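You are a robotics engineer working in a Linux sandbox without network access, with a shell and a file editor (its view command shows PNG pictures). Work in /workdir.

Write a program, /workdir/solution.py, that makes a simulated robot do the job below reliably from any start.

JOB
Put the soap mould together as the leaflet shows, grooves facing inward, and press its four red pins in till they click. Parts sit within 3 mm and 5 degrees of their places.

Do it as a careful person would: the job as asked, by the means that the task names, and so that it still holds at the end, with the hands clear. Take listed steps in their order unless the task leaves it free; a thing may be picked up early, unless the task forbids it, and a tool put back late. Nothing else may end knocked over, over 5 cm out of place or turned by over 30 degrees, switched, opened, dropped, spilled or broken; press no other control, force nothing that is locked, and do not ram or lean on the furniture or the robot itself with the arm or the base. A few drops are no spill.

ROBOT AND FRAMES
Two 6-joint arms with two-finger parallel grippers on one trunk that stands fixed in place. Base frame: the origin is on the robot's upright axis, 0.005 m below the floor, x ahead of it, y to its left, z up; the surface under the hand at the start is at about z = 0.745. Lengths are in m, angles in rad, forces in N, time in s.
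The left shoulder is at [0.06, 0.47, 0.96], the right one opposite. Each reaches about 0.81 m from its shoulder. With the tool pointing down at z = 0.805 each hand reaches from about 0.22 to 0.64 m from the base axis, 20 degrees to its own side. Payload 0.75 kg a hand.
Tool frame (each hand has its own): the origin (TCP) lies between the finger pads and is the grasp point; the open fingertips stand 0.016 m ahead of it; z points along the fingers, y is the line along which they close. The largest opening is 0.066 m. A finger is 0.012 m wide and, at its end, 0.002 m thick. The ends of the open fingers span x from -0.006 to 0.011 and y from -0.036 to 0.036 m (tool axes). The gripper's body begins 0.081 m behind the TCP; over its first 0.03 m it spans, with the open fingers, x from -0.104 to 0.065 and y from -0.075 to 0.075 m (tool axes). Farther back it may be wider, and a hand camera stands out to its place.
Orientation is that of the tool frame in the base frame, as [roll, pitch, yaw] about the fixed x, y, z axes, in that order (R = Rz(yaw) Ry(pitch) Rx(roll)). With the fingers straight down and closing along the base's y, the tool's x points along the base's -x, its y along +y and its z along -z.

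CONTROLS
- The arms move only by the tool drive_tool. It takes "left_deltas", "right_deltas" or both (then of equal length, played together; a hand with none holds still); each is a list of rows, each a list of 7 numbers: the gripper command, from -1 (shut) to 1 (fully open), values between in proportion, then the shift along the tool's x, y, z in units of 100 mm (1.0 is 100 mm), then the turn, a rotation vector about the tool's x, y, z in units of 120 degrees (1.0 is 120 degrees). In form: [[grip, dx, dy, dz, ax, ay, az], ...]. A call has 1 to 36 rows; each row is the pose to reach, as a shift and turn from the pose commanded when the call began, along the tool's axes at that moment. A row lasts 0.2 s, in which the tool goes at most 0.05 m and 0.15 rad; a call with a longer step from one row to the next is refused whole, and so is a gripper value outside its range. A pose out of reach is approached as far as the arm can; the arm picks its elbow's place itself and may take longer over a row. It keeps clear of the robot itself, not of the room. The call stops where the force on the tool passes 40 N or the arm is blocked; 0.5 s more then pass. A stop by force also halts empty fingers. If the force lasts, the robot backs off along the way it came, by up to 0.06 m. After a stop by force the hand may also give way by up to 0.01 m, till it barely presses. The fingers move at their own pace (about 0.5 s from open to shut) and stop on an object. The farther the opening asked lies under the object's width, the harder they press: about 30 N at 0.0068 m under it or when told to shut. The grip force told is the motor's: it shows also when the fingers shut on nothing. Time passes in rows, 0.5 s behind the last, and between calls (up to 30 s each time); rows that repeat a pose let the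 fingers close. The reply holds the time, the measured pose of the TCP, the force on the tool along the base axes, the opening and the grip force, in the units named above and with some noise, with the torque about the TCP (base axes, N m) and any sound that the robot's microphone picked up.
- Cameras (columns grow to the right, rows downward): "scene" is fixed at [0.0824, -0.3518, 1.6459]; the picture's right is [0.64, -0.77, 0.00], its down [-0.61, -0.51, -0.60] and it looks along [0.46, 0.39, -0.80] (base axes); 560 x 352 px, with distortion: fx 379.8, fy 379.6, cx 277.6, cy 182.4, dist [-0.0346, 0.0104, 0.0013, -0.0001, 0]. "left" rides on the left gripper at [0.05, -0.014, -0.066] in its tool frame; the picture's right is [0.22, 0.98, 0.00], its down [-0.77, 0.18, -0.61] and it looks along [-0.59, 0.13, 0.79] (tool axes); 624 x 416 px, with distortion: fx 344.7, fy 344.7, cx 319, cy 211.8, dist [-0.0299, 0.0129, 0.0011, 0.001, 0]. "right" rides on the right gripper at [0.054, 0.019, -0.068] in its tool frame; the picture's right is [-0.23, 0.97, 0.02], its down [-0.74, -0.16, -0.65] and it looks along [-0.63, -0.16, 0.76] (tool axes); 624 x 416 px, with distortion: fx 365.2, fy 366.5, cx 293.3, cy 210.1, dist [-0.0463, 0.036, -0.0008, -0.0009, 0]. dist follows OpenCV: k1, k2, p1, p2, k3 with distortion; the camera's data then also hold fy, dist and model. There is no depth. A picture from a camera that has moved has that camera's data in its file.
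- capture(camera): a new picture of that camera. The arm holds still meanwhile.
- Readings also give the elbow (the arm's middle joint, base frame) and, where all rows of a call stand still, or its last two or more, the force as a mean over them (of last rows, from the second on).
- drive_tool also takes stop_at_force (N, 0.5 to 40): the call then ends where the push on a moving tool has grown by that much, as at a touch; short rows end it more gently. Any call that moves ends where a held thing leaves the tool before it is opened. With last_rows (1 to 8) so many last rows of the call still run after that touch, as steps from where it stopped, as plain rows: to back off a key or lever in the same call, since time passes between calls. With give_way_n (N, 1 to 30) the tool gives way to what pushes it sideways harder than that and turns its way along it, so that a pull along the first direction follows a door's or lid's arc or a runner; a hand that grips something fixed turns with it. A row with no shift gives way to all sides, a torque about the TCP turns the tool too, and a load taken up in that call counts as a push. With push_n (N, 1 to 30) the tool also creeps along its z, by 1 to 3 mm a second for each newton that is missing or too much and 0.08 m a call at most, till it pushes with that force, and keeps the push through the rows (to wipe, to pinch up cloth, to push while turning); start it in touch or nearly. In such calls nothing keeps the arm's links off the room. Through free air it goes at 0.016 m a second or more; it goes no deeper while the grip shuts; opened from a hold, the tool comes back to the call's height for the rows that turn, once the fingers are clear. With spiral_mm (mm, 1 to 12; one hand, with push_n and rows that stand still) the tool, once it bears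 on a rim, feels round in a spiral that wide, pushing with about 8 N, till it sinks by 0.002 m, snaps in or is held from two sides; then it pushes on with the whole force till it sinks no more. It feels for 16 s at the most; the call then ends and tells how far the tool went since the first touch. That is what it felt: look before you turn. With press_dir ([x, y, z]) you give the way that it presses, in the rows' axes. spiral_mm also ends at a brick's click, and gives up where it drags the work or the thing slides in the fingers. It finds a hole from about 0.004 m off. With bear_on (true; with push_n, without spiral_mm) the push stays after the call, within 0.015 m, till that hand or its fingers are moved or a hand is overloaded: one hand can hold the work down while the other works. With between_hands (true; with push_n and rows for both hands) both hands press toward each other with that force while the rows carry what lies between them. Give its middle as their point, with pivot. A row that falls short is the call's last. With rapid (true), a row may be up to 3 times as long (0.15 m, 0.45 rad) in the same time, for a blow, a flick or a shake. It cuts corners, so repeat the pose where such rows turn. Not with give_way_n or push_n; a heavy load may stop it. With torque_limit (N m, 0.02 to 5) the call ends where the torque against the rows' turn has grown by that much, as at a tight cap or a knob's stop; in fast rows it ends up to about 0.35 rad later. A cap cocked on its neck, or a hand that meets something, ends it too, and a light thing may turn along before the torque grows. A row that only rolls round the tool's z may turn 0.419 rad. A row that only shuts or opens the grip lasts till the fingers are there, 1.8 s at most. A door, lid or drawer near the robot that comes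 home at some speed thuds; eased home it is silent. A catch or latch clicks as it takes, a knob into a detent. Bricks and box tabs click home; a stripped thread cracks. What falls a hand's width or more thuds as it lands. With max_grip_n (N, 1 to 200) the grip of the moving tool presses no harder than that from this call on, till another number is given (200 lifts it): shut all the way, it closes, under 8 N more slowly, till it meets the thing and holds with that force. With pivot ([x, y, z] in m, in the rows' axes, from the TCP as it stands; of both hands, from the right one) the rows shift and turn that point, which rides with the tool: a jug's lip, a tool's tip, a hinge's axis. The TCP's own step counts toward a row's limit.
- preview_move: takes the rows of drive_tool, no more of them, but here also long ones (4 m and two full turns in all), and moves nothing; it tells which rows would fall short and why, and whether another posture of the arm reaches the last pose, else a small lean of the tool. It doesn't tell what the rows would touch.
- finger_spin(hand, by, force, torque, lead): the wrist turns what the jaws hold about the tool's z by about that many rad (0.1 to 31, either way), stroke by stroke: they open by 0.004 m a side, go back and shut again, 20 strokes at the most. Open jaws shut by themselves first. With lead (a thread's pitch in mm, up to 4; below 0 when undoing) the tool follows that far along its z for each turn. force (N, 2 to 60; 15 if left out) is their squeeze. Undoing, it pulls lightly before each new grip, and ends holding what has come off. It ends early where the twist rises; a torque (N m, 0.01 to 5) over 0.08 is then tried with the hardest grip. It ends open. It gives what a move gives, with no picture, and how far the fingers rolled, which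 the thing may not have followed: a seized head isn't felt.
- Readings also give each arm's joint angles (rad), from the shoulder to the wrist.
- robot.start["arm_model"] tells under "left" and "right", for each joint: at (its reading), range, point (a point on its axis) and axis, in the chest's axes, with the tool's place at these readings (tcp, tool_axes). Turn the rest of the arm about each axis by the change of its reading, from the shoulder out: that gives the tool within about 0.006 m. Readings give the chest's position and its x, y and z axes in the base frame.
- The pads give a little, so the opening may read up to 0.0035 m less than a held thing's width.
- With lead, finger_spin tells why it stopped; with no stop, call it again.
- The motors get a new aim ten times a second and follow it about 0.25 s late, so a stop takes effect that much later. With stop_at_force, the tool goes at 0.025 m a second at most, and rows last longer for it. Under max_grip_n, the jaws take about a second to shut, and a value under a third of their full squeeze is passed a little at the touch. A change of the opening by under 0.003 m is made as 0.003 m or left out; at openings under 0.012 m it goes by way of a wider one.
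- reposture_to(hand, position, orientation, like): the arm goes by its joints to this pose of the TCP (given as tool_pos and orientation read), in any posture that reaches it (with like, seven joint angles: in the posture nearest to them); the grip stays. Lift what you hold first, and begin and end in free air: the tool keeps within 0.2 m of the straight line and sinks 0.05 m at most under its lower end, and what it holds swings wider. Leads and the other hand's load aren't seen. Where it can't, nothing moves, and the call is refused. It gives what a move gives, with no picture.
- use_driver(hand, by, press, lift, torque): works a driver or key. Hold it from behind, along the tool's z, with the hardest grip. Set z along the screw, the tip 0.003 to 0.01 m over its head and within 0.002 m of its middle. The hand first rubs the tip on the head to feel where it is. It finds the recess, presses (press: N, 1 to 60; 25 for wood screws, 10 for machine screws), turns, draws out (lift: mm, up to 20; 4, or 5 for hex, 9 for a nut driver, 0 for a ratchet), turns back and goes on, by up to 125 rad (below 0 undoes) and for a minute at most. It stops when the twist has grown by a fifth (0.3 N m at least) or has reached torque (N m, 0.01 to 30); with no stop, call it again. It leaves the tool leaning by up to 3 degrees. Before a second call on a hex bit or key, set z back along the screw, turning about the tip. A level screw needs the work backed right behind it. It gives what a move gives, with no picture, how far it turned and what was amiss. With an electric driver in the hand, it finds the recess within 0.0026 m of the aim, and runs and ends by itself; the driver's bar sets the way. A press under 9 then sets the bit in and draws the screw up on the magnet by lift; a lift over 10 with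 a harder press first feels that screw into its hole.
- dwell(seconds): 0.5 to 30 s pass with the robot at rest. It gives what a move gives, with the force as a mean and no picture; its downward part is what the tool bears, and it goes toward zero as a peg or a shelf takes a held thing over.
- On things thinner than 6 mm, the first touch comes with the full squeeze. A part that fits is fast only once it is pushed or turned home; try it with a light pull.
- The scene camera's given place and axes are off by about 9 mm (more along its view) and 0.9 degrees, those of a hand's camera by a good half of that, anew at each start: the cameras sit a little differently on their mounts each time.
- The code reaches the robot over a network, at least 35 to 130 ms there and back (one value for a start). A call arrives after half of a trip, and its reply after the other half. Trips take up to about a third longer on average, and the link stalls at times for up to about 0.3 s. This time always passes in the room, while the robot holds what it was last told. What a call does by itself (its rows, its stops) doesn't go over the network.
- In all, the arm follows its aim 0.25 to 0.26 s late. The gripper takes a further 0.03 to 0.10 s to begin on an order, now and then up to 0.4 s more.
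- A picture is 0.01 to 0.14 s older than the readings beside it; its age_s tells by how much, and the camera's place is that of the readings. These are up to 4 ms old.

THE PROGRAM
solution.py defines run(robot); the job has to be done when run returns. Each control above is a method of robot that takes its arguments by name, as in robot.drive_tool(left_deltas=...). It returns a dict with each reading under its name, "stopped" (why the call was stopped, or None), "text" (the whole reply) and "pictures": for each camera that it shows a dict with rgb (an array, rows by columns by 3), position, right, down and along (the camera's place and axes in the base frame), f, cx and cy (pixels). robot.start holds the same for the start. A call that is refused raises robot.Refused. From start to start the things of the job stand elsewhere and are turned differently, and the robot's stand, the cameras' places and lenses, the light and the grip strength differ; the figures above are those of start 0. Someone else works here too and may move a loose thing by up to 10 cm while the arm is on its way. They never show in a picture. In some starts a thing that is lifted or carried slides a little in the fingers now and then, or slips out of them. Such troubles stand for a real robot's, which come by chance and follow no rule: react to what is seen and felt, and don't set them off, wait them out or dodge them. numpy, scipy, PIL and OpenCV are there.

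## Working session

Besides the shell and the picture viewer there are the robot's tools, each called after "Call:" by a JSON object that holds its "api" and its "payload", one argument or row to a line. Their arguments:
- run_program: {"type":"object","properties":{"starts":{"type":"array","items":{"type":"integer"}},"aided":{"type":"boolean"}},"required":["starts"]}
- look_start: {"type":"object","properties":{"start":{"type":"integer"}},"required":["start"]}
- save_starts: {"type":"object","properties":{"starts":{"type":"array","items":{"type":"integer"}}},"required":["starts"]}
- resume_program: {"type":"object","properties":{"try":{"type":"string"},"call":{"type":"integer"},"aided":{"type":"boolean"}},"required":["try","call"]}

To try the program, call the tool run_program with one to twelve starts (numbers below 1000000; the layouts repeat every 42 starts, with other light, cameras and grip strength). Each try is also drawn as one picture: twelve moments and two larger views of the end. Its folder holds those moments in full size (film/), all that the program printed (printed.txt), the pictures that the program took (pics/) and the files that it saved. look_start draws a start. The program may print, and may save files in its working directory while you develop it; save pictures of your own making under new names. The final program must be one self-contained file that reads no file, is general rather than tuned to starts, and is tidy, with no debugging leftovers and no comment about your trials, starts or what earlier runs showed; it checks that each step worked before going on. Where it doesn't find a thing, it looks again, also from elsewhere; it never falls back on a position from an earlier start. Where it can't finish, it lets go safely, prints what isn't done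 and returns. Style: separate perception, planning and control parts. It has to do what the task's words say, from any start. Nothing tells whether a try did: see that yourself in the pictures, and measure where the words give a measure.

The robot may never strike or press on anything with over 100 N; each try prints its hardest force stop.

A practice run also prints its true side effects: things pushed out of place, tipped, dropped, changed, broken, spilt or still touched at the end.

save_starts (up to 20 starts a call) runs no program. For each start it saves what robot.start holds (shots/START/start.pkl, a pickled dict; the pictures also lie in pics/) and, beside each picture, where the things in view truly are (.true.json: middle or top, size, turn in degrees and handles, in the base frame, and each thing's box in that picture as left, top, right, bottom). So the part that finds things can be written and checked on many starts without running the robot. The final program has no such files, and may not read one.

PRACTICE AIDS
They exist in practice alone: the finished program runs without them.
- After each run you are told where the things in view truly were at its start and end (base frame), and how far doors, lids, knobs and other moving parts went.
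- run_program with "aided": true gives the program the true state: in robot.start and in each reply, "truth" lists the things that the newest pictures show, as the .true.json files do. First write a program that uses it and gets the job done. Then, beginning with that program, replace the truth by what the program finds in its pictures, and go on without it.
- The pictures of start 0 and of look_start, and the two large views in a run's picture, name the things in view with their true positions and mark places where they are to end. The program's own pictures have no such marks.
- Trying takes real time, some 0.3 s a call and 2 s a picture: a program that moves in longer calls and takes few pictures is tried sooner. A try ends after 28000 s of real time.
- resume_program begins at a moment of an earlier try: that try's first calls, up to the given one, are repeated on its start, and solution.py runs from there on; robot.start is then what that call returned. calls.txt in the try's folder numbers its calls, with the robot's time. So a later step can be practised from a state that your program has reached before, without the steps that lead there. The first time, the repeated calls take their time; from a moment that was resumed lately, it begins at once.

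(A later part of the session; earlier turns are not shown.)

```bash
cd /workdir && cat src/c_parts.py
```

```text
# ==================================================================================================
# Models: the kit. Measures are in mm; all of them scale together by a factor that is measured.
# A flat part has x along it, z up and its origin under its middle; a wall's grooves face +y.
# A pin has its origin at its point and z toward its head.
# ==================================================================================================

BOARD, LINER = (287.4, 222.3, 16.75), (212.0, 148.6, 3.9)
CORNER_X, CORNER_Y = 114.0, 82.3  # the pins' holes
WALL_THICKNESS, WALL_HEIGHT = 15.3, 41.8
NOTCH_WIDTH, NOTCH_DEPTH = 17.15, 21.5
GROOVE_WIDTH, GROOVE_DEPTH = 4.4, 3.83
LONG_GROOVES, SHORT_GROOVES = (-64.5, -21.5, 21.5, 64.5), (-25.4, 25.4)
DIVIDER_THICKNESS, DIVIDER_HEIGHT, SLOT_WIDTH, SLOT_DEPTH = 3.0, 36.9, 3.6, 19.3
PIN_LENGTH, PIN_RADIUS, HEAD_LENGTH, HEAD_RADIUS = 70.0, 3.55, 18.3, 9.55
PIN_SLOPE = (HEAD_RADIUS - PIN_RADIUS) / (PIN_LENGTH - HEAD_LENGTH)  # of a pin that lies flat
PIN_RIMS = ((1.8, 0.0, "steel", -90, -20),  # radius, z, material, how the faces below and above it slope
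            (9.2, 52.0, "red", -90, 0), (9.55, 67.0, "red", 0, 45), (6.6, 70.0, "red", 45, 90))
BLOCK, HOLDER = (172.3, 34.3, 32.0), (176.3, 95.6, 18.6)
HOLDER_FLOOR = 8.8
LEAFLET, LEAFLET_LEAN = (460.0, 30.0, 350.0), 33 * DEG  # generous: it is only to be kept clear of

COLOURS = {"mat": (95, 140, 105), "wall": (230, 170, 105), "board": (185, 128, 90),
           "white": (235, 235, 232), "blue": (95, 160, 215), "red": (220, 50, 60),
           "steel": (190, 185, 180), "block": (125, 90, 70), "holder": (80, 60, 52),
           "hole": (45, 30, 20)}
MATERIAL = {name: index for index, name in enumerate(COLOURS)}
UNPAINTED = -1


def edge_samples(points, tangents, weight, paint=UNPAINTED):
    """Rows of point, tangent, weight, and the material that is known to lie on the left."""
    rows = np.empty((len(points), 8))
    rows[:, :3], rows[:, 3:6], rows[:, 6], rows[:, 7] = points * MM, tangents, weight, paint
    return rows


def circle(count):
    """Radial and tangential unit vectors round the z axis."""
    spokes = turn("z", np.arange(count) * 2 * np.pi / count)
    return spokes[:, :3, 0], spokes[:, :3, 1]


class Shape:
    """A rigid shape: boxes that fill it, and sample points on its edges."""
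    softness = 0.0  # how blurred its edges look

    def __init__(self):
        self.boxes = np.empty((0, 2, 3))
        self.materials = np.empty(0, int)
        self.samples = np.empty((0, 8))

    def outline(self, eye):
        """The edge samples that may show from this point of view."""
        return self.samples

    def add_box(self, low, high, material):
        self.boxes = np.concatenate([self.boxes, np.array([[low, high]]) * MM])
        self.materials = np.append(self.materials, MATERIAL[material])
        self.low, self.high = self.boxes[:, 0].min(0), self.boxes[:, 1].max(0)

    def add_edge(self, start, end, weight, trim):
        size, along = length(end - start), unit(end - start)
        trim = min(trim, size / 2)
        count = max(1, round((size - 2 * trim) / (1.2 if size < 6 else 2 if size < 20 else 4)))
        places = trim + (np.arange(count) + 0.5) / count * (size - 2 * trim)
        self.samples = np.r_[self.samples, edge_samples(start + np.outer(places, along), along, weight)]

    def add_holes(self, centres, radius):
        radial, tangent = circle(14)
        rims = [edge_samples(c + radius * radial, tangent, 1.5, MATERIAL["hole"]) for c in centres]
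        self.samples = np.vstack([self.samples, *rims])
        return self

    def add_solid(self, size, material, cuts=(), floor=0.0, trim=1.0, top=1.0, foot=0.3, upright=1.0):
        """A block less some box-shaped cuts; top, foot and upright weigh its kinds of edges."""
        low = np.array([-size[0] / 2, -size[1] / 2, floor])
        bounds = np.clip(np.reshape([(low, low + size), *cuts], (-1, 3)), low, low + size)
        planes = [np.unique(column) for column in bounds.T]
        middles = np.stack(np.meshgrid(*[(p[1:] + p[:-1]) / 2 for p in planes], indexing="ij"), -1)
        filled = np.ones(middles.shape[:3], bool)
        for cut_low, cut_high in cuts:
            filled &= ~((middles > cut_low) & (middles < cut_high)).all(-1)
        for i, layer in enumerate(filled):
            j, k = np.nonzero(layer)
            self.add_box((planes[0][i], planes[1][j.min()], planes[2][k.min()]),
                         (planes[0][i + 1], planes[1][j.max() + 1], planes[2][k.max() + 1]), material)
        for axis in range(3):
            cells = np.moveaxis(np.pad(filled, 1), axis, 2).astype(int)
            convex = cells[1:, 1:] + cells[:-1, 1:] + cells[1:, :-1] + cells[:-1, :-1] == 1
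            ends = np.argwhere(np.diff(convex, axis=2))
            ends = np.insert(ends[:, :2], axis, ends[:, 2], axis=1)
            for start, end in np.stack([planes[k][ends[:, k]] for k in range(3)], -1).reshape(-1, 2, 3):
                weight = upright if axis == 2 else foot if start[2] == floor else top
                if weight:
                    self.add_edge(start, end, weight, trim)
        return self


class PinShape(Shape):
    """A round pin, whose outline depends on the point of view."""
    softness = 0.8 * MM

    def __init__(self):
        super().__init__()
        neck, head = PIN_LENGTH - HEAD_LENGTH, 0.95 * HEAD_RADIUS
        self.add_box((-PIN_RADIUS, -PIN_RADIUS, 0), (PIN_RADIUS, PIN_RADIUS, neck), "steel")
        self.add_box((-head, -head, neck), (head, head, PIN_LENGTH), "red")

    def outline(self, eye):
        eye, neck, up = eye / MM, PIN_LENGTH - HEAD_LENGTH, np.array([0, 0, 1.0])
        facing, rows = unit(eye * [1, 1, 0]), []
        for sign in (-1, 1):
            aside = sign * np.cross(up, facing)
            shaft = PIN_RADIUS * aside + np.outer(np.arange(6, neck - 1, 1.5), up)
            to_head, rays = (neck + HEAD_LENGTH / 2) * up - shaft, unit(eye - shaft)
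            clear = length(np.cross(to_head, rays)) > 1.3 * HEAD_RADIUS
            rows.append(edge_samples(shaft[clear], sign * up, 0.5, MATERIAL["steel"]))
            flank = HEAD_RADIUS * aside + np.outer(np.arange(neck + 2, PIN_LENGTH - 3.5, 1.2), up)
            rows.append(edge_samples(flank, sign * up, 1.0, MATERIAL["red"]))
        for radius, height, material, *slopes in PIN_RIMS:
            radial, tangent = circle(int(8 + 3.4 * radius))
            rim = radius * radial + height * up
            lower, upper = (((np.cos(slope) * radial + np.sin(slope) * up) * (eye - rim)).sum(1) > 0
                            for slope in np.radians(slopes))
            shows = (lower != upper) & ((height > neck + 2) | (radial @ facing > -0.9))
            way = np.where(upper, 1, -1)[shows, None]
            rows.append(edge_samples(rim[shows], way * tangent[shows], 1.0, MATERIAL[material]))
        return np.vstack(rows)


def wall_shape(size, corner, grooves, notch_up):
    cuts = [((x - GROOVE_WIDTH / 2, WALL_THICKNESS / 2 - GROOVE_DEPTH, -1),
             (x + GROOVE_WIDTH / 2, 99, 99)) for x in grooves]
    bottom, top = (WALL_HEIGHT - NOTCH_DEPTH, 99) if notch_up else (-1, NOTCH_DEPTH)
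    cuts += [((x - NOTCH_WIDTH / 2, -99, bottom), (x + NOTCH_WIDTH / 2, 99, top))
             for x in (-corner, corner)]
    shape = Shape().add_solid((size, WALL_THICKNESS, WALL_HEIGHT), "wall", cuts)
    return shape.add_holes(grid((-corner, corner), [0], [bottom if notch_up else WALL_HEIGHT]), 4.3)


def divider_shape(size, material, slots, slots_up):
    bottom, top = (DIVIDER_HEIGHT - SLOT_DEPTH, 99) if slots_up else (-1, SLOT_DEPTH)
    cuts = [((x - SLOT_WIDTH / 2, -99, bottom), (x + SLOT_WIDTH / 2, 99, top)) for x in slots]
    return Shape().add_solid((size, DIVIDER_THICKNESS, DIVIDER_HEIGHT), material, cuts)


SHAPES = {
    "base": Shape().add_solid(BOARD, "board", trim=8, top=0.6, foot=0.25, upright=0)
                   .add_solid(LINER, "white", floor=BOARD[2], trim=3, foot=0, upright=0)
                   .add_holes(grid((-CORNER_X, CORNER_X), (-CORNER_Y, CORNER_Y), [BOARD[2]]), 4.0),
    "long wall": wall_shape(270.0, CORNER_X, LONG_GROOVES, True),
    "short wall": wall_shape(206.5, CORNER_Y, SHORT_GROOVES, False),
    "long divider": divider_shape(218.2, "white", LONG_GROOVES, True),
    "short divider": divider_shape(154.9, "blue", SHORT_GROOVES, False),
    "pin": PinShape(),
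    "block": Shape().add_solid(BLOCK, "block", trim=4, upright=0)
                    .add_holes(grid(LONG_GROOVES, [0], [BLOCK[2]]), 4.15),
    "holder": Shape().add_solid(HOLDER, "holder", trim=4, top=0.5, foot=0.15, upright=0),
    "leaflet": Shape().add_solid(LEAFLET, "white", top=0, foot=0, upright=0),
}


def seat(x, y, z, degrees=0):
    return shift(x * MM, y * MM, z * MM) @ turn("z", degrees * DEG)


# Where the parts belong on the base, in the leaflet's order. The base's +y points away from the robot.
SEATS = {
    "long wall": [seat(0, CORNER_Y, BOARD[2], 180), seat(0, -CORNER_Y, BOARD[2])],
    "short wall": [seat(CORNER_X, 0, BOARD[2], 90), seat(-CORNER_X, 0, BOARD[2], -90)],
    "pin": [seat(x, y, BOARD[2] + WALL_HEIGHT + HEAD_LENGTH - PIN_LENGTH)
            for y in (CORNER_Y, -CORNER_Y) for x in (-CORNER_X, CORNER_X)],
    "long divider": [seat(0, y, BOARD[2] + LINER[2]) for y in SHORT_GROOVES[::-1]],
    "short divider": [seat(x, 0, BOARD[2] + LINER[2], 90) for x in LONG_GROOVES],
}
# The heights over its seat at which each kind has to slip into, or past, the parts of another kind.
LAP, SHAFT, WELL = WALL_HEIGHT - NOTCH_DEPTH, PIN_LENGTH - HEAD_LENGTH, WALL_HEIGHT - LINER[2]
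GATES = {
    "long wall": ((LINER[2], "base"),),
    "short wall": ((WALL_HEIGHT, "long wall"), (LAP, "long wall"), (LINER[2], "base")),
    "pin": ((SHAFT, "short wall"),),
    "long divider": ((WELL, "short wall"),),
    "short divider": ((WELL, "long wall"), (DIVIDER_HEIGHT - SLOT_DEPTH, "long divider")),
}


class Part:
    """One thing on the table, where it is believed to be."""

    def __init__(self, kind, pose, scale):
        self.kind, self.pose, self.scale = kind, pose, scale
        self.seat = None  # its index in SEATS once it is in the mould
        self.checked = False  # whether it has been seen to sit there properly
        self.quality = 1.0  # of the fit by which it was found

    @property
    def shape(self):
        return SHAPES[self.kind]

    @property
    def size(self):
        return (self.shape.high - self.shape.low) * self.scale

    @property
    def middle(self):
        return apply(self.pose, [0, 0, self.size[2] / 2])

    @property
    def top(self):
        return apply(self.pose, [0, 0, self.size[2]])

    @property
    def marks(self):
        """The points, in its own frame, by which its place is judged: the leading ones, then its top."""
        x, _, z = self.size
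        ends = [[0, 0, 0]] if self.kind == "pin" else [[-x / 2, 0, 0], [x / 2, 0, 0]]
        return np.array(ends + [[0, 0, z]])

    def balls(self):
        """Balls (x, y, z, radius) that roughly fill the part, in its own frame."""
        x, y, z = self.size
        if self.kind == "pin":
            shaft = [[0, 0, h, PIN_RADIUS] for h in range(3, 52, 8)]
            head = [0, 0, PIN_LENGTH - HEAD_LENGTH / 2, HEAD_RADIUS]
            return np.array(shaft + [head]) * MM * self.scale
        radius = min(y, z) / 2
        rows = [np.linspace(radius, side - radius, int((side - 2 * radius) / 0.014 + 1.9))
                for side in (x, y, z)]
        return grid(*rows, [radius]) - [x / 2, y / 2, 0, 0]

    def gap_to(self, other):
        balls = self.balls()
        return (other.distance(apply(self.pose, balls[:, :3])) - balls[:, 3]).min()

    def distance(self, points):
        """Signed distance of points from the part, leaving out its notches and grooves."""
        local = apply(inverse(self.pose), points) / self.scale
        shape = self.shape
        boxes = shape.boxes if len(shape.boxes) <= 2 else [(shape.low, shape.high)]
        return np.minimum.reduce([box_distance(local, *box) for box in boxes]) * self.scale


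class Bench:
    """The robot's arms, the table and the things on it."""

    def __init__(self, arms, table):
        self.arms, self.table = arms, table
        self.base, self.parts = None, []
        self.outline = None  # of the table's top
        self.fence = np.array([0.2, -0.98, 0]), 0.62  # a wary guess at the room's wall, till it is seen
        self.setbacks, self.dice = 0, np.random.default_rng(0)

    def other(self, arm):
        return self.arms[arm is self.arms[0]]

    @property
    def mould(self):
        return [self.base] + [part for part in self.parts if part.seat is not None]

    @property
    def resting(self):
        return [part for part in self.parts if all(part is not arm.load for arm in self.arms)]

    @property
    def loose(self):
        return [part for part in self.resting if part.seat is None and part.kind not in ("base", "leaflet")]

    def whim(self, count):
        """Random costs, growing with the setbacks in a row, so that a plan that failed isn't repeated."""
        return self.setbacks * self.dice.random(count)

    def inset(self, point):
        """How far a point lies inside the table's outline."""
        return cv2.pointPolygonTest(self.outline, (float(point[0]), float(point[1])), True)

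    def seat_pose(self, kind, index):
        local = SEATS[kind][index]
        return self.base.pose @ frame(local[:3, :3], local[:3, 3] * self.base.scale)

    def misses(self, part):
        """How far a seated part's marks are off their places, along the seat's axes."""
        return apply(inverse(self.seat_pose(part.kind, part.seat)) @ part.pose, part.marks) - part.marks

    def crossings(self, kind, index, gate):
        """Where a seat meets the parts at one of its gates: the points as they should be and as they are."""
        seat, (height, mate_kind), pairs = self.seat_pose(kind, index), gate, []
        for mate in self.mould[1:]:
            home = self.seat_pose(mate.kind, mate.seat)
            along, across, up = apply(inverse(home) @ seat, [0, 0, height * MM * mate.scale])
            if mate.kind == mate_kind and (kind != "pin" or abs(across) < 0.01):
                pairs.append([apply(pose, [along, 0, up]) for pose in (home, mate.pose)])
        return np.reshape(pairs, (-1, 2, 3))

    def berth(self, kind, index, gate):
        """A seat's pose, moved with the parts that it meets at one of its gates."""
        seat, pairs = self.seat_pose(kind, index), self.crossings(kind, index, gate)[..., :2]
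        if not len(pairs):
            return seat
        (proper, actual), lines = pairs.mean(0), (pairs[-1] - pairs[0]) @ [1, 1j]
        return shift(*actual) @ turn("z", np.angle(lines[1] * lines[0].conj())) @ shift(*-proper) @ seat

    def clearance(self, centres, radii, ignore=(), table=True):
        """How far each set of balls stays from the furniture and the resting things."""
        gaps = np.minimum(centres[..., 2] - self.table if table else 1.0, box_distance(centres, *PLATFORM))
        gaps = np.minimum(gaps, self.fence[1] - centres @ self.fence[0])
        for part in self.resting:
            if part not in ignore:
                corners = apply(part.pose, grid(*zip(part.shape.low, part.shape.high)) * part.scale)
                low, high = corners.min(0) - 0.08, corners.max(0) + 0.08
                near = (centres[..., 2] < high[2]) & (centres[..., 0] > low[0])
                near &= (centres[..., 1] > low[1]) & (centres[..., 1] < high[1])
                gaps[near] = np.minimum(gaps[near], part.distance(centres[near]))
        return (gaps - radii).min(-1)
```

```bash
cd /workdir && cat src/g_planning.py; cat src/b_robot.py
```

```text
# ==================================================================================================
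# Planning: ways through free air, and places to look from
# ==================================================================================================

ELBOW_ROOM = 0.025  # kept from everything in free air
JOINT_PACE = np.array([1.6, 1.6, 1.3, 1.0, 1.0, 1.0])  # relative time that a radian takes


def travel(start, goal):
    return length((goal - start) * JOINT_PACE)


def gap_between(first, second):
    """The gap between two sets of balls, or between each pair of many."""
    (a, a_radii), (b, b_radii) = first, second
    squares = (a * a).sum(-1)[..., :, None] + (b * b).sum(-1)[..., None, :] - 2 * a @ b.swapaxes(-1, -2)
    return (np.sqrt(np.abs(squares)) - a_radii[:, None] - b_radii).min((-1, -2))


def rooms(bench, arm, joints):
    """In each of these postures, the room to the things, over the table and to the other arm."""
    balls = arm.balls(joints, loaded=True)
    aloft = (balls[0][..., 2] - balls[1]).min(-1) - bench.table - WALL_HEIGHT * MM  # over things unknown
    apart = gap_between(balls, bench.other(arm).balls(loaded=True))
    return np.stack([bench.clearance(*balls), aloft, apart], -1)


def joint_path(corners, step):
    legs = [np.linspace(a, b, int(travel(a, b) / step) + 2)[1:] for a, b in zip(corners, corners[1:])]
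    return np.vstack([corners[0], *legs])


def plan_transit(bench, arm, goal):
    """Postures by way of which the arm gets to the goal without touching anything, or None."""
    start, lift = arm.joints, np.array([0, -1, 0, 0, 0, 0])
    ends, vias = rooms(bench, arm, np.array([start, goal])), [[]]
    for amount in (0.08, 0.16, 0.3, 0.5):
        first, last = start + amount * lift, goal + amount * lift
        vias += [[first], [last], [(first + last) / 2], [first, last]]
        for waist in (start[0], goal[0], 0):
            vias.append([first, np.r_[waist, REST[1:3], (start + goal)[3:] / 2], last])
    scatter = np.random.default_rng(0).normal(size=(40, 6)) * [0.3, 0.3, 0.3, 0.6, 0.4, 0.6]
    vias += [[start + 0.1 * lift, (start + goal) / 2 + 0.3 * lift + s, goal + 0.1 * lift] for s in scatter]
    first, last = arm.solve(arm.tool(np.array([start, goal])) @ shift(z=-0.07))
    vias += [[first], [last], [first, last]] + [[first, REST + 1.5 * s, last] for s in scatter]
    ways = [np.array([start, *(np.clip(q, JOINT_LOW, JOINT_HIGH) for q in via), goal]) for via in vias]
    for way in sorted(ways, key=lambda way: travel(way[:-1], way[1:]).sum()):
        path = joint_path(way, 0.06)
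        needed = (ends[:, None] + 0.06 * travel(way[[0, -1], None], path)[..., None]).min(0)
        if (rooms(bench, arm, path) > np.minimum(needed, ELBOW_ROOM) - 0.003).all():
            return way
    return None


def plan_retreat(bench, arm):
    """The pose to which an open hand draws back from the other hand's load."""
    angle, distance = grid(np.arange(-45, 46, 15) * DEG, (0.05, 0.07, 0.09, 0.11)).T
    goals, halfway = (arm.tool() @ shift(far * np.sin(angle), 0, -far * np.cos(angle))
                      for far in (distance, distance / 3))
    other, postures = bench.other(arm), arm.solve(goals)
    free = np.minimum(rooms(bench, arm, postures).min(1), ELBOW_ROOM)
    free += np.minimum(gap_between(arm.balls(arm.solve(halfway)), other.balls()), 0.01)
    merit = free + np.minimum(joint_margin(postures), 0.05) - 0.01 * np.abs(angle) - 0.05 * distance
    return goals[merit.argmax()]


def viewpoints(arm, target, distances, slants):
    """Postures from which the camera has the target in the part of its picture that is free."""
    bearings = [(distance, slant, azimuth) for distance in distances for slant in np.multiply(slants, DEG)
                for azimuth in np.linspace(0, 2 * np.pi, int(24 * np.sin(slant)) + 1, endpoint=False)]
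    distance, slant, azimuth = np.array(bearings).T[..., None]
    cameras = (shift(*target) @ turn("z", azimuth) @ turn("y", slant + np.pi) @ shift(z=-distance)
               @ turn("z", np.arange(0, 360, 20) * DEG) @ turn("x", -0.25))
    joints = arm.solve(cameras.reshape(-1, 4, 4) @ inverse(arm.eye))
    return joints[joint_margin(joints) > 0.1]


def first_free(bench, arm, postures, others=()):
    """The first of these postures that has room, also when the other arm takes some other postures."""
    other, blocked = bench.other(arm), []
    for batch in np.array_split(postures, len(postures) // 40 + 1):
        x, y, _ = arm.tool(batch)[:, :3, 3].T
        free = (rooms(bench, arm, batch).min(1) > 1.2 * ELBOW_ROOM) & (x < 0.72) & (np.abs(y) < 0.6)
        for joints in others:
            free &= gap_between(arm.balls(batch), other.balls(joints, loaded=True)) > ELBOW_ROOM
        for posture in batch[free]:
            if all(travel(posture, each) > 0.8 for each in blocked):
                if not other.load or plan_transit(bench, arm, posture) is not None:
                    return posture
                blocked.append(posture)
    raise Setback(f"the {arm.side} hand finds no place to look from")


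def plan_look(bench, arm, target, distance, earlier=()):
    """A handy posture to look down on a target, from another direction than the earlier views."""
    postures = viewpoints(arm, target, (distance, 1.3 * distance), (0, 12, 24, 36, 48))
    sight = arm.camera(postures)[:, :3, 3] - target
    cost = 0.3 * travel(arm.joints, postures) - 3 * unit(sight)[:, 2] + 2 * length(sight) / distance
    for view in earlier:
        cost += 4 * np.maximum(0.55 - length(unit(sight) - unit(view.pose[:3, 3] - target)), 0)
    return first_free(bench, arm, postures[np.argsort(cost + 2 * bench.whim(len(cost)))])


def levers(points, pivot):
    """How each point moves (3 x 6) with a twist about the pivot."""
    return np.array([np.c_[np.eye(3), np.cross(point - pivot, np.eye(3))] for point in points])


def plan_watch(bench, arm, others, part=None):
    """A posture from which to measure best where a part is; by default, the other hand's load.

    The other arm will take the given postures; the first of them is the one that matters most.
    """
    holder, lens = bench.other(arm), View(arm.picture, [arm], arm)
    part = part or Part(holder.load.kind, holder.tool(others[0]) @ holder.hold, holder.load.scale)
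    scene = [other for other in bench.resting if other is not part]
    rows = part.shape.outline(np.array([1.0, 0, 1]))
    rows = rows[np.linspace(0, len(rows) - 1, 36).astype(int)]
    points, tangents = apply(part.pose, rows[:, :3] * part.scale), rows[:, 3:6] @ part.pose[:3, :3].T
    postures = viewpoints(arm, part.middle, (0.15, 0.19, 0.24, 0.3, 0.38), (15, 30, 42, 54, 64, 73))
    cameras = arm.camera(postures)
    local, rays = apply(inverse(cameras), points), cameras[:, None, :3, 3] - points
    pixels, directions, distances = lens.pixels(local), unit(rays), length(rays)
    shows = np.all([lens.shows(pixels + step) for step in grid((-12, 12), (-12, 12))], 0)
    for centre, radius in zip(*holder.balls(others[0])):
        along = np.clip((directions * (centre - points)).sum(-1), 0, distances)
        shows &= length(points + along[..., None] * directions - centre) > radius
    for k, point in enumerate(points):
        shows[:, k] &= cast_rays(point, directions[:, k], scene)[0] > distances[:, k]
    normals = np.cross(tangents, directions) * (shows / (0.002 * distances))[..., None]
    slopes = np.einsum("nka,kai->nki", normals, levers(points, part.pose[:3, 3]))
    prior = hold_spread(holder.tool(others[0]), part)
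    covariance = np.linalg.inv(slopes.swapaxes(1, 2) @ slopes + np.linalg.inv(prior))
    marks = levers(apply(part.pose, part.marks[:-1]), part.pose[:3, 3]) * [[1], [1], [0.6]]
    variance = np.einsum("mai,nij,maj->nm", marks, covariance, marks, optimize=True)
    edge_on = np.maximum(0.5 - np.abs(directions.mean(1) @ part.pose[:3, 1]), 0) * (part.kind != "pin")
    cost = np.sqrt(variance.max(1)) / MM + 0.025 * travel(arm.joints, postures) + edge_on - 0.4 * shows.mean(1)
    posture = first_free(bench, arm, postures[np.argsort(cost + 2 * bench.whim(len(cost)))], others)
    k = np.argmin(length(postures - posture)); note(" watcher", np.sqrt(variance[k].max()) / MM, shows[k].mean(), rays[k].mean(0) @ part.pose[:3, :3] / MM)  #DBG
    return posture


def plan_calibration(bench, arm, count):
    """Postures that show the base and together tell most about the arm's errors, in a handy order."""
    middle = bench.base.middle
    postures = viewpoints(arm, middle, (0.2, 0.27, 0.36), (0, 15, 30, 45))
    centres, radii = arm.balls(postures)
    safe = (centres[..., 2] - radii).min(1) > bench.table + 0.11
    safe &= (apply(inverse(bench.base.pose), centres)[..., 1] + radii).max(1) < 0.1
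    postures = postures[safe & (np.abs(postures[:, 3]) < 1.6)]
    postures = postures[room(bench, arm, postures) > 0.05]
    errors, cameras = arm.errors, arm.camera(postures)
    changed = [motion @ cameras for motion in (*shift(*0.03 * np.eye(3)), turn("z", 0.03))]
    changed.append(frame(cameras[:, :3, :3], middle + 1.03 * (cameras[:, :3, 3] - middle)))
    for change in np.diag(ERROR_SPREAD):
        arm.set_errors(errors + change)
        changed.append(arm.camera(postures))
    arm.set_errors(errors)
    slopes = [offset(poses, cameras) / np.repeat(CAMERA_SLACK, 3) for poses in changed]
    gains = np.einsum("ink,jnk,n->nij", slopes, slopes, 0.25 / length(cameras[:, :3, 3] - middle))
    known, chosen = np.eye(len(slopes)), []
    for _ in range(count):
        worth = np.linalg.slogdet(known + gains)[1]
        worth[chosen] = -np.inf
        chosen.append(worth.argmax())
        known += gains[chosen[-1]]
    chosen.sort(key=lambda k: postures[k, 5])
    trip = [postures[chosen.pop(0)]]
    while chosen:
        trip.append(postures[chosen.pop(travel(trip[-1], postures[chosen]).argmin())])
    return trip
# ==================================================================================================
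# Models: the arms and hands
# ==================================================================================================

SHOULDER = {"left": (0.06, 0.47, 0.96), "right": (0.06, -0.47, 0.96)}
UPPER_ARM, ELBOW_CRANK, FOREARM, WRIST_TO_TCP = 0.30585, 0.19595, 0.3, 0.1998
JOINT_LOW = np.array([-1.9, -1.0, 0.48, -2.4, 0.28, -2.97])  # well off the ends and singularities
JOINT_HIGH = np.array([1.9, 1.2, 2.6, 2.4, 2.12, 2.97])
REST = np.array([0, -0.4, 2.15, 0, 1.3, 0])  # a posture out of the way
PLATFORM = np.array([[-1, -1, 0], [0.16, 1, 0.84]])  # the box that carries the shoulders
FINGERTIP = 0.016  # ahead of the TCP
FULL_OPENING, EMPTY_OPENING = 0.066, 0.0009

# Expected size of the errors that calibration finds: joint zeros, shoulder mount, camera mount.
ERROR_SPREAD = np.array([0.012] * 3 + [0.035] * 3 + [0.005, 0.005, 0.002, 0.004, 0.004]
                        + [0.005] * 3 + [0.005] * 3)

# Cross-sections of a finger: z, half width, inner face, outer face (from the edge of the opening).
FINGER = np.array([[16, 6, 0, 2.2], [0, 12, 1.2, 7.5], [-20, 20, 2.8, 14], [-42, 29, 4.5, 21],
                   [-55, 28, 5.5, 25], [-62, 20, 5.5, 25], [-73, 20, 5.5, 25]]) * MM
FINGER_BALLS = np.array([[0, 2, 10, 8], [0, 4, -1, 12], [0, 7, -15, 17], [-10, 11, -34, 18],
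                         [10, 11, -34, 18], [0, 14, -58, 26]]) * MM
# Balls (x, y, z, radius) round the gripper's rail, its motor, the wrist and the spare camera.
HAND_BALLS = np.array(
    [[x, y, -85, 19] for x in (-14, 12) for y in (-62, -37, -12, 12, 37, 62)]
    + [[-14, 0, -116, 32], [0, 0, -155, 42], [0, 0, -200, 40], [-55, 0, -125, 18]]
    + [[x, y, z, 17] for x, z in ((-103, -112), (-82, -121)) for y in (-11, 11)]) * MM


def link_frames(joints):
    """The frames of the six joints and of the TCP, from the shoulder."""
    q = np.moveaxis(np.asarray(joints), -1, 0)
    steps = (turn("z", q[0]), turn("y", q[1] + ELBOW_CRANK),
             shift(z=UPPER_ARM) @ turn("y", q[2] - ELBOW_CRANK), shift(z=FOREARM) @ turn("z", q[3]),
             turn("y", q[4]), turn("z", q[5]), shift(z=WRIST_TO_TCP))
    return list(itertools.accumulate(steps, np.matmul))


def solve_joints(tcp):
    """Elbow-up joint angles for TCP poses from the shoulder; the arm is straight where too short."""
    wrist = tcp[..., :3, 3] - WRIST_TO_TCP * tcp[..., :3, 2]
    x, y, z = np.moveaxis(wrist, -1, 0)
    cosine = (x * x + y * y + z * z - UPPER_ARM ** 2 - FOREARM ** 2) / (2 * UPPER_ARM * FOREARM)
    waist, bend = np.arctan2(y, x), np.arccos(np.clip(cosine, -1, 1))
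    lean = (np.arctan2(np.hypot(x, y), z)
            - np.arctan2(FOREARM * np.sin(bend), UPPER_ARM + FOREARM * np.cos(bend)))
    rest = turn("y", -lean - bend) @ turn("z", -waist) @ tcp
    return np.stack([waist, lean - ELBOW_CRANK, bend + ELBOW_CRANK,
                     np.arctan2(rest[..., 1, 2], rest[..., 0, 2]),
                     np.arccos(np.clip(rest[..., 2, 2], -1, 1)),
                     np.arctan2(rest[..., 2, 1], -rest[..., 2, 0])], -1)


def joint_margin(joints):
    """How far the tightest joint lies inside its working range."""
    return np.minimum(joints - JOINT_LOW, JOINT_HIGH - joints).min(-1)


def finger_points(opening, heights):
    """Points on the edges of the two fingers (2 x n x 3) at these heights along the tool's z."""
    half, inner, outer = (np.interp(-heights, -FINGER[:, 0], FINGER[:, k]) for k in (1, 2, 3))
    points = np.concatenate([np.c_[x, y + opening / 2, heights]
                             for x in (-half, half) for y in (inner, outer)])
    return np.array([points, points * [1, -1, 1]])


class Arm:
    """What is known of one arm: its calibration and its present posture."""

    def __init__(self, side, eye, picture):
        self.side, self.nominal_eye = side, eye
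        self.picture = picture  # any one from its camera, for the lens's data
        self.joints = np.zeros(6)
        self.opening = FULL_OPENING
        self.load, self.hold = None, np.eye(4)  # the part in the hand, and its pose from the TCP
        self.set_errors(np.zeros(len(ERROR_SPREAD)))

    @property
    def rest(self):
        """The posture out of the way, turned a little inward."""
        return REST - [0.15 * np.sign(SHOULDER[self.side][1]), 0, 0, 0, 0, 0]

    def set_errors(self, errors):
        self.errors = errors
        self.mount = nudge(shift(*SHOULDER[self.side]), np.r_[errors[6:11], 0])
        self.eye = nudge(self.nominal_eye, errors[11:])

    def tool(self, joints=None):
        """Where the TCP truly is at these joint readings."""
        joints = self.joints if joints is None else joints
        return self.mount @ link_frames(joints + self.errors[:6])[-1]

    def camera(self, joints=None):
        return self.tool(joints) @ self.eye

    def solve(self, tool):
        return solve_joints(inverse(self.mount) @ tool) - self.errors[:6]

    def jacobian(self, point):
        """The twist (6 x 6, about a point) that each joint gives in the present posture."""
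        links = self.mount @ np.array(link_frames(self.joints + self.errors[:6])[:6])
        axes = links[range(6), :3, [2, 1, 1, 2, 1, 2]]
        return np.c_[np.cross(axes, point - links[:, :3, 3]), axes].T

    def hand_balls(self, opening):
        """Balls (x, y, z, radius) round the hand, in the tool's frame; the fingers' come first."""
        fingers = FINGER_BALLS + [0, opening / 2, 0, 0]
        camera = np.r_[apply(self.eye, [0, 0, -0.012]), 0.016]
        return np.vstack([fingers, fingers * [1, -1, 1, 1], camera, HAND_BALLS])

    def clears(self, part, grasps):
        """For which grasps, given in the part's frame, the hand's body stays off the part."""
        body = self.hand_balls(0)[2 * len(FINGER_BALLS):]
        return (part.distance(apply(part.pose @ grasps, body[:, :3])) - body[:, 3]).min(1) > 0.004

    def balls(self, joints=None, opening=None, loaded=False):
        """Centres and radii of coarse balls round the whole arm, in one posture or in many."""
        joints = self.joints if joints is None else joints
        hand = self.hand_balls(self.opening if opening is None else opening)
        if loaded and self.load:
            load = self.load.balls()
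            hand = np.r_[hand, np.c_[apply(self.hold, load[:, :3]), load[:, 3]]]
        links = link_frames(joints + self.errors[:6])
        forearm = np.outer(np.linspace(0, 0.85 * FOREARM, 7), [0, 0, 1])
        centres = np.concatenate([apply(self.mount @ links[-1], hand[:, :3]),
                                  apply(self.mount @ links[2], forearm)], -2)
        return centres, np.r_[hand[:, 3], [0.045] * len(forearm)]
```

```bash
cd /workdir && grep -h "SETBACK" runs/01[5-9]*/printed.txt runs/02*/printed.txt 2>/dev/null | head -5; ls runs | tr '\n' ' '; ls runs/020_start10 | head -20; cat tools/n.sh; for r in runs/01[4-9]* runs/020*; do grep -H "SETBACK" $r/notes.txt 2>/dev/null | cut -c1-130; done
```

```text
011_start10 011_start11 011_start13 011_start14 011_start16 011_start18 011_start2 011_start3 011_start5 011_start6 011_start7 011_start9 012_start0 012_start12 012_start7 013_start1 013_start3 014_start1 014_start10 014_start11 014_start12 014_start2 014_start7 015_start2 016_start2 017_start2 018_start2 019_start2 020_start0 020_start10 020_start12 020_start13 020_start14 020_start2 020_start3 020_start4 020_start5 020_start7 020_start8 020_start9 021_start10 022_start10 023_start10 calls.txt
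ck_0079_survey.pkl
ck_0087_step0.pkl
ck_0094_over.pkl
ck_0138_step1.pkl
ck_0148_step1.pkl
ck_0156_over.pkl
ck_0233_step2.pkl
ck_0241_step2.pkl
ck_0248_over.pkl
ck_0315_step3.pkl
ck_0323_step3.pkl
ck_0331_over.pkl
ck_0381_caught.pkl
ck_0473_step4.pkl
ck_0481_step4.pkl
ck_0488_over.pkl
film
film.png
k_0081_part.pkl
#!/bin/bash
# n.sh run from to [pattern]
awk -v a=$2 -v b=$3 '$1>=a && $1<=b' runs/$1/notes.txt | grep -E "${4:- AT |CAUGHT|THROUGH|feel|SETBACK|press|TEXT}" | sed -E 's/^ *([0-9]+) +[0-9.]+ +/\1 /; s/([0-9]\.[0-9]{2})[0-9]/\1/g' | cut -c1-${W:-170}
runs/014_start1/notes.txt: 225  343.6 SETBACK no way to put in a short wall
runs/014_start1/notes.txt: 285  438.5 SETBACK no way to put in a short wall
runs/014_start10/notes.txt: 119  178.0 SETBACK the long wall slipped out of the left hand
runs/014_start10/notes.txt: 437  536.2 SETBACK the short wall does not go in
runs/014_start10/notes.txt: 615  712.3 SETBACK the short wall does not go in
runs/014_start11/notes.txt: 386  475.1 SETBACK the short wall does not go in
runs/014_start11/notes.txt: 395  490.9 SETBACK the short wall has slid too far in the fingers
runs/014_start12/notes.txt: 401  496.0 SETBACK the short wall does not go in
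runs/014_start12/notes.txt: 590  720.4 SETBACK the short wall does not go in
runs/014_start2/notes.txt: 434  550.4 SETBACK the short wall does not go in
runs/014_start2/notes.txt: 738  869.6 SETBACK the short wall does not go in
runs/014_start7/notes.txt: 321  444.4 SETBACK the pin cannot be made out in the right hand
runs/014_start7/notes.txt: 330  468.6 SETBACK the pin cannot be made out in the right hand
runs/020_start0/notes.txt: 899  783.8 SETBACK the short wall does not go in
runs/020_start0/notes.txt: 911  820.5 SETBACK the short wall cannot be made out in the right hand
runs/020_start0/notes.txt: 915  830.0 SETBACK the mould is not to be found
runs/020_start13/notes.txt: 236  299.3 SETBACK the long wall does not go down
runs/020_start13/notes.txt: 838  686.3 SETBACK the short wall does not go in
runs/020_start13/notes.txt: 863  739.1 SETBACK the mould is not where it was
runs/020_start13/notes.txt: 872  756.1 SETBACK the mould is not where it was
runs/020_start14/notes.txt: 858  864.1 SETBACK the short wall does not go in
runs/020_start14/notes.txt:1658 1473.4 SETBACK the pin does not go in
runs/020_start14/notes.txt:1663 1483.0 SETBACK the mould is not to be found
runs/020_start14/notes.txt:1668 1493.8 SETBACK the mould is not to be found
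runs/020_start2/notes.txt: 321  339.0 SETBACK no way to put in a short wall
runs/020_start2/notes.txt: 910  852.5 SETBACK the pin does not go in
runs/020_start2/notes.txt: 915  862.5 SETBACK the mould is not to be found
runs/020_start2/notes.txt: 920  870.4 SETBACK the mould is not to be found
runs/020_start3/notes.txt:1136  906.6 SETBACK the pin does not go in
runs/020_start3/notes.txt:1141  915.2 SETBACK the mould is not to be found
runs/020_start3/notes.txt:1146  925.4 SETBACK the mould is not to be found
runs/020_start4/notes.txt: 103  179.5 SETBACK the right arm was stopped on its way
runs/020_start4/notes.txt: 346  395.6 SETBACK no way to put in a short wall
runs/020_start4/notes.txt: 376  439.0 SETBACK no way to put in a short wall
runs/020_start4/notes.txt: 406  492.1 SETBACK no way to put in a short wall
runs/020_start5/notes.txt: 177  289.8 SETBACK no way to put in a long wall
runs/020_start5/notes.txt: 237  383.3 SETBACK no way to put in a long wall
runs/020_start5/notes.txt: 323  599.7 SETBACK the long wall cannot be made out in the right hand
runs/020_start7/notes.txt: 713  595.3 SETBACK the pin does not go in
runs/020_start7/notes.txt: 718  603.7 SETBACK the mould is not to be found
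runs/020_start7/notes.txt: 723  610.3 SETBACK the mould is not to be found
runs/020_start8/notes.txt: 919  805.2 SETBACK the pin does not go in
runs/020_start8/notes.txt: 924  812.8 SETBACK the mould is not to be found
runs/020_start8/notes.txt: 929  820.0 SETBACK the mould is not to be found
runs/020_start9/notes.txt: 643  653.9 SETBACK the right arm cannot reach that far
runs/020_start9/notes.txt: 992  889.6 SETBACK the pin does not go in
runs/020_start9/notes.txt: 997  901.0 SETBACK the mould is not to be found
```

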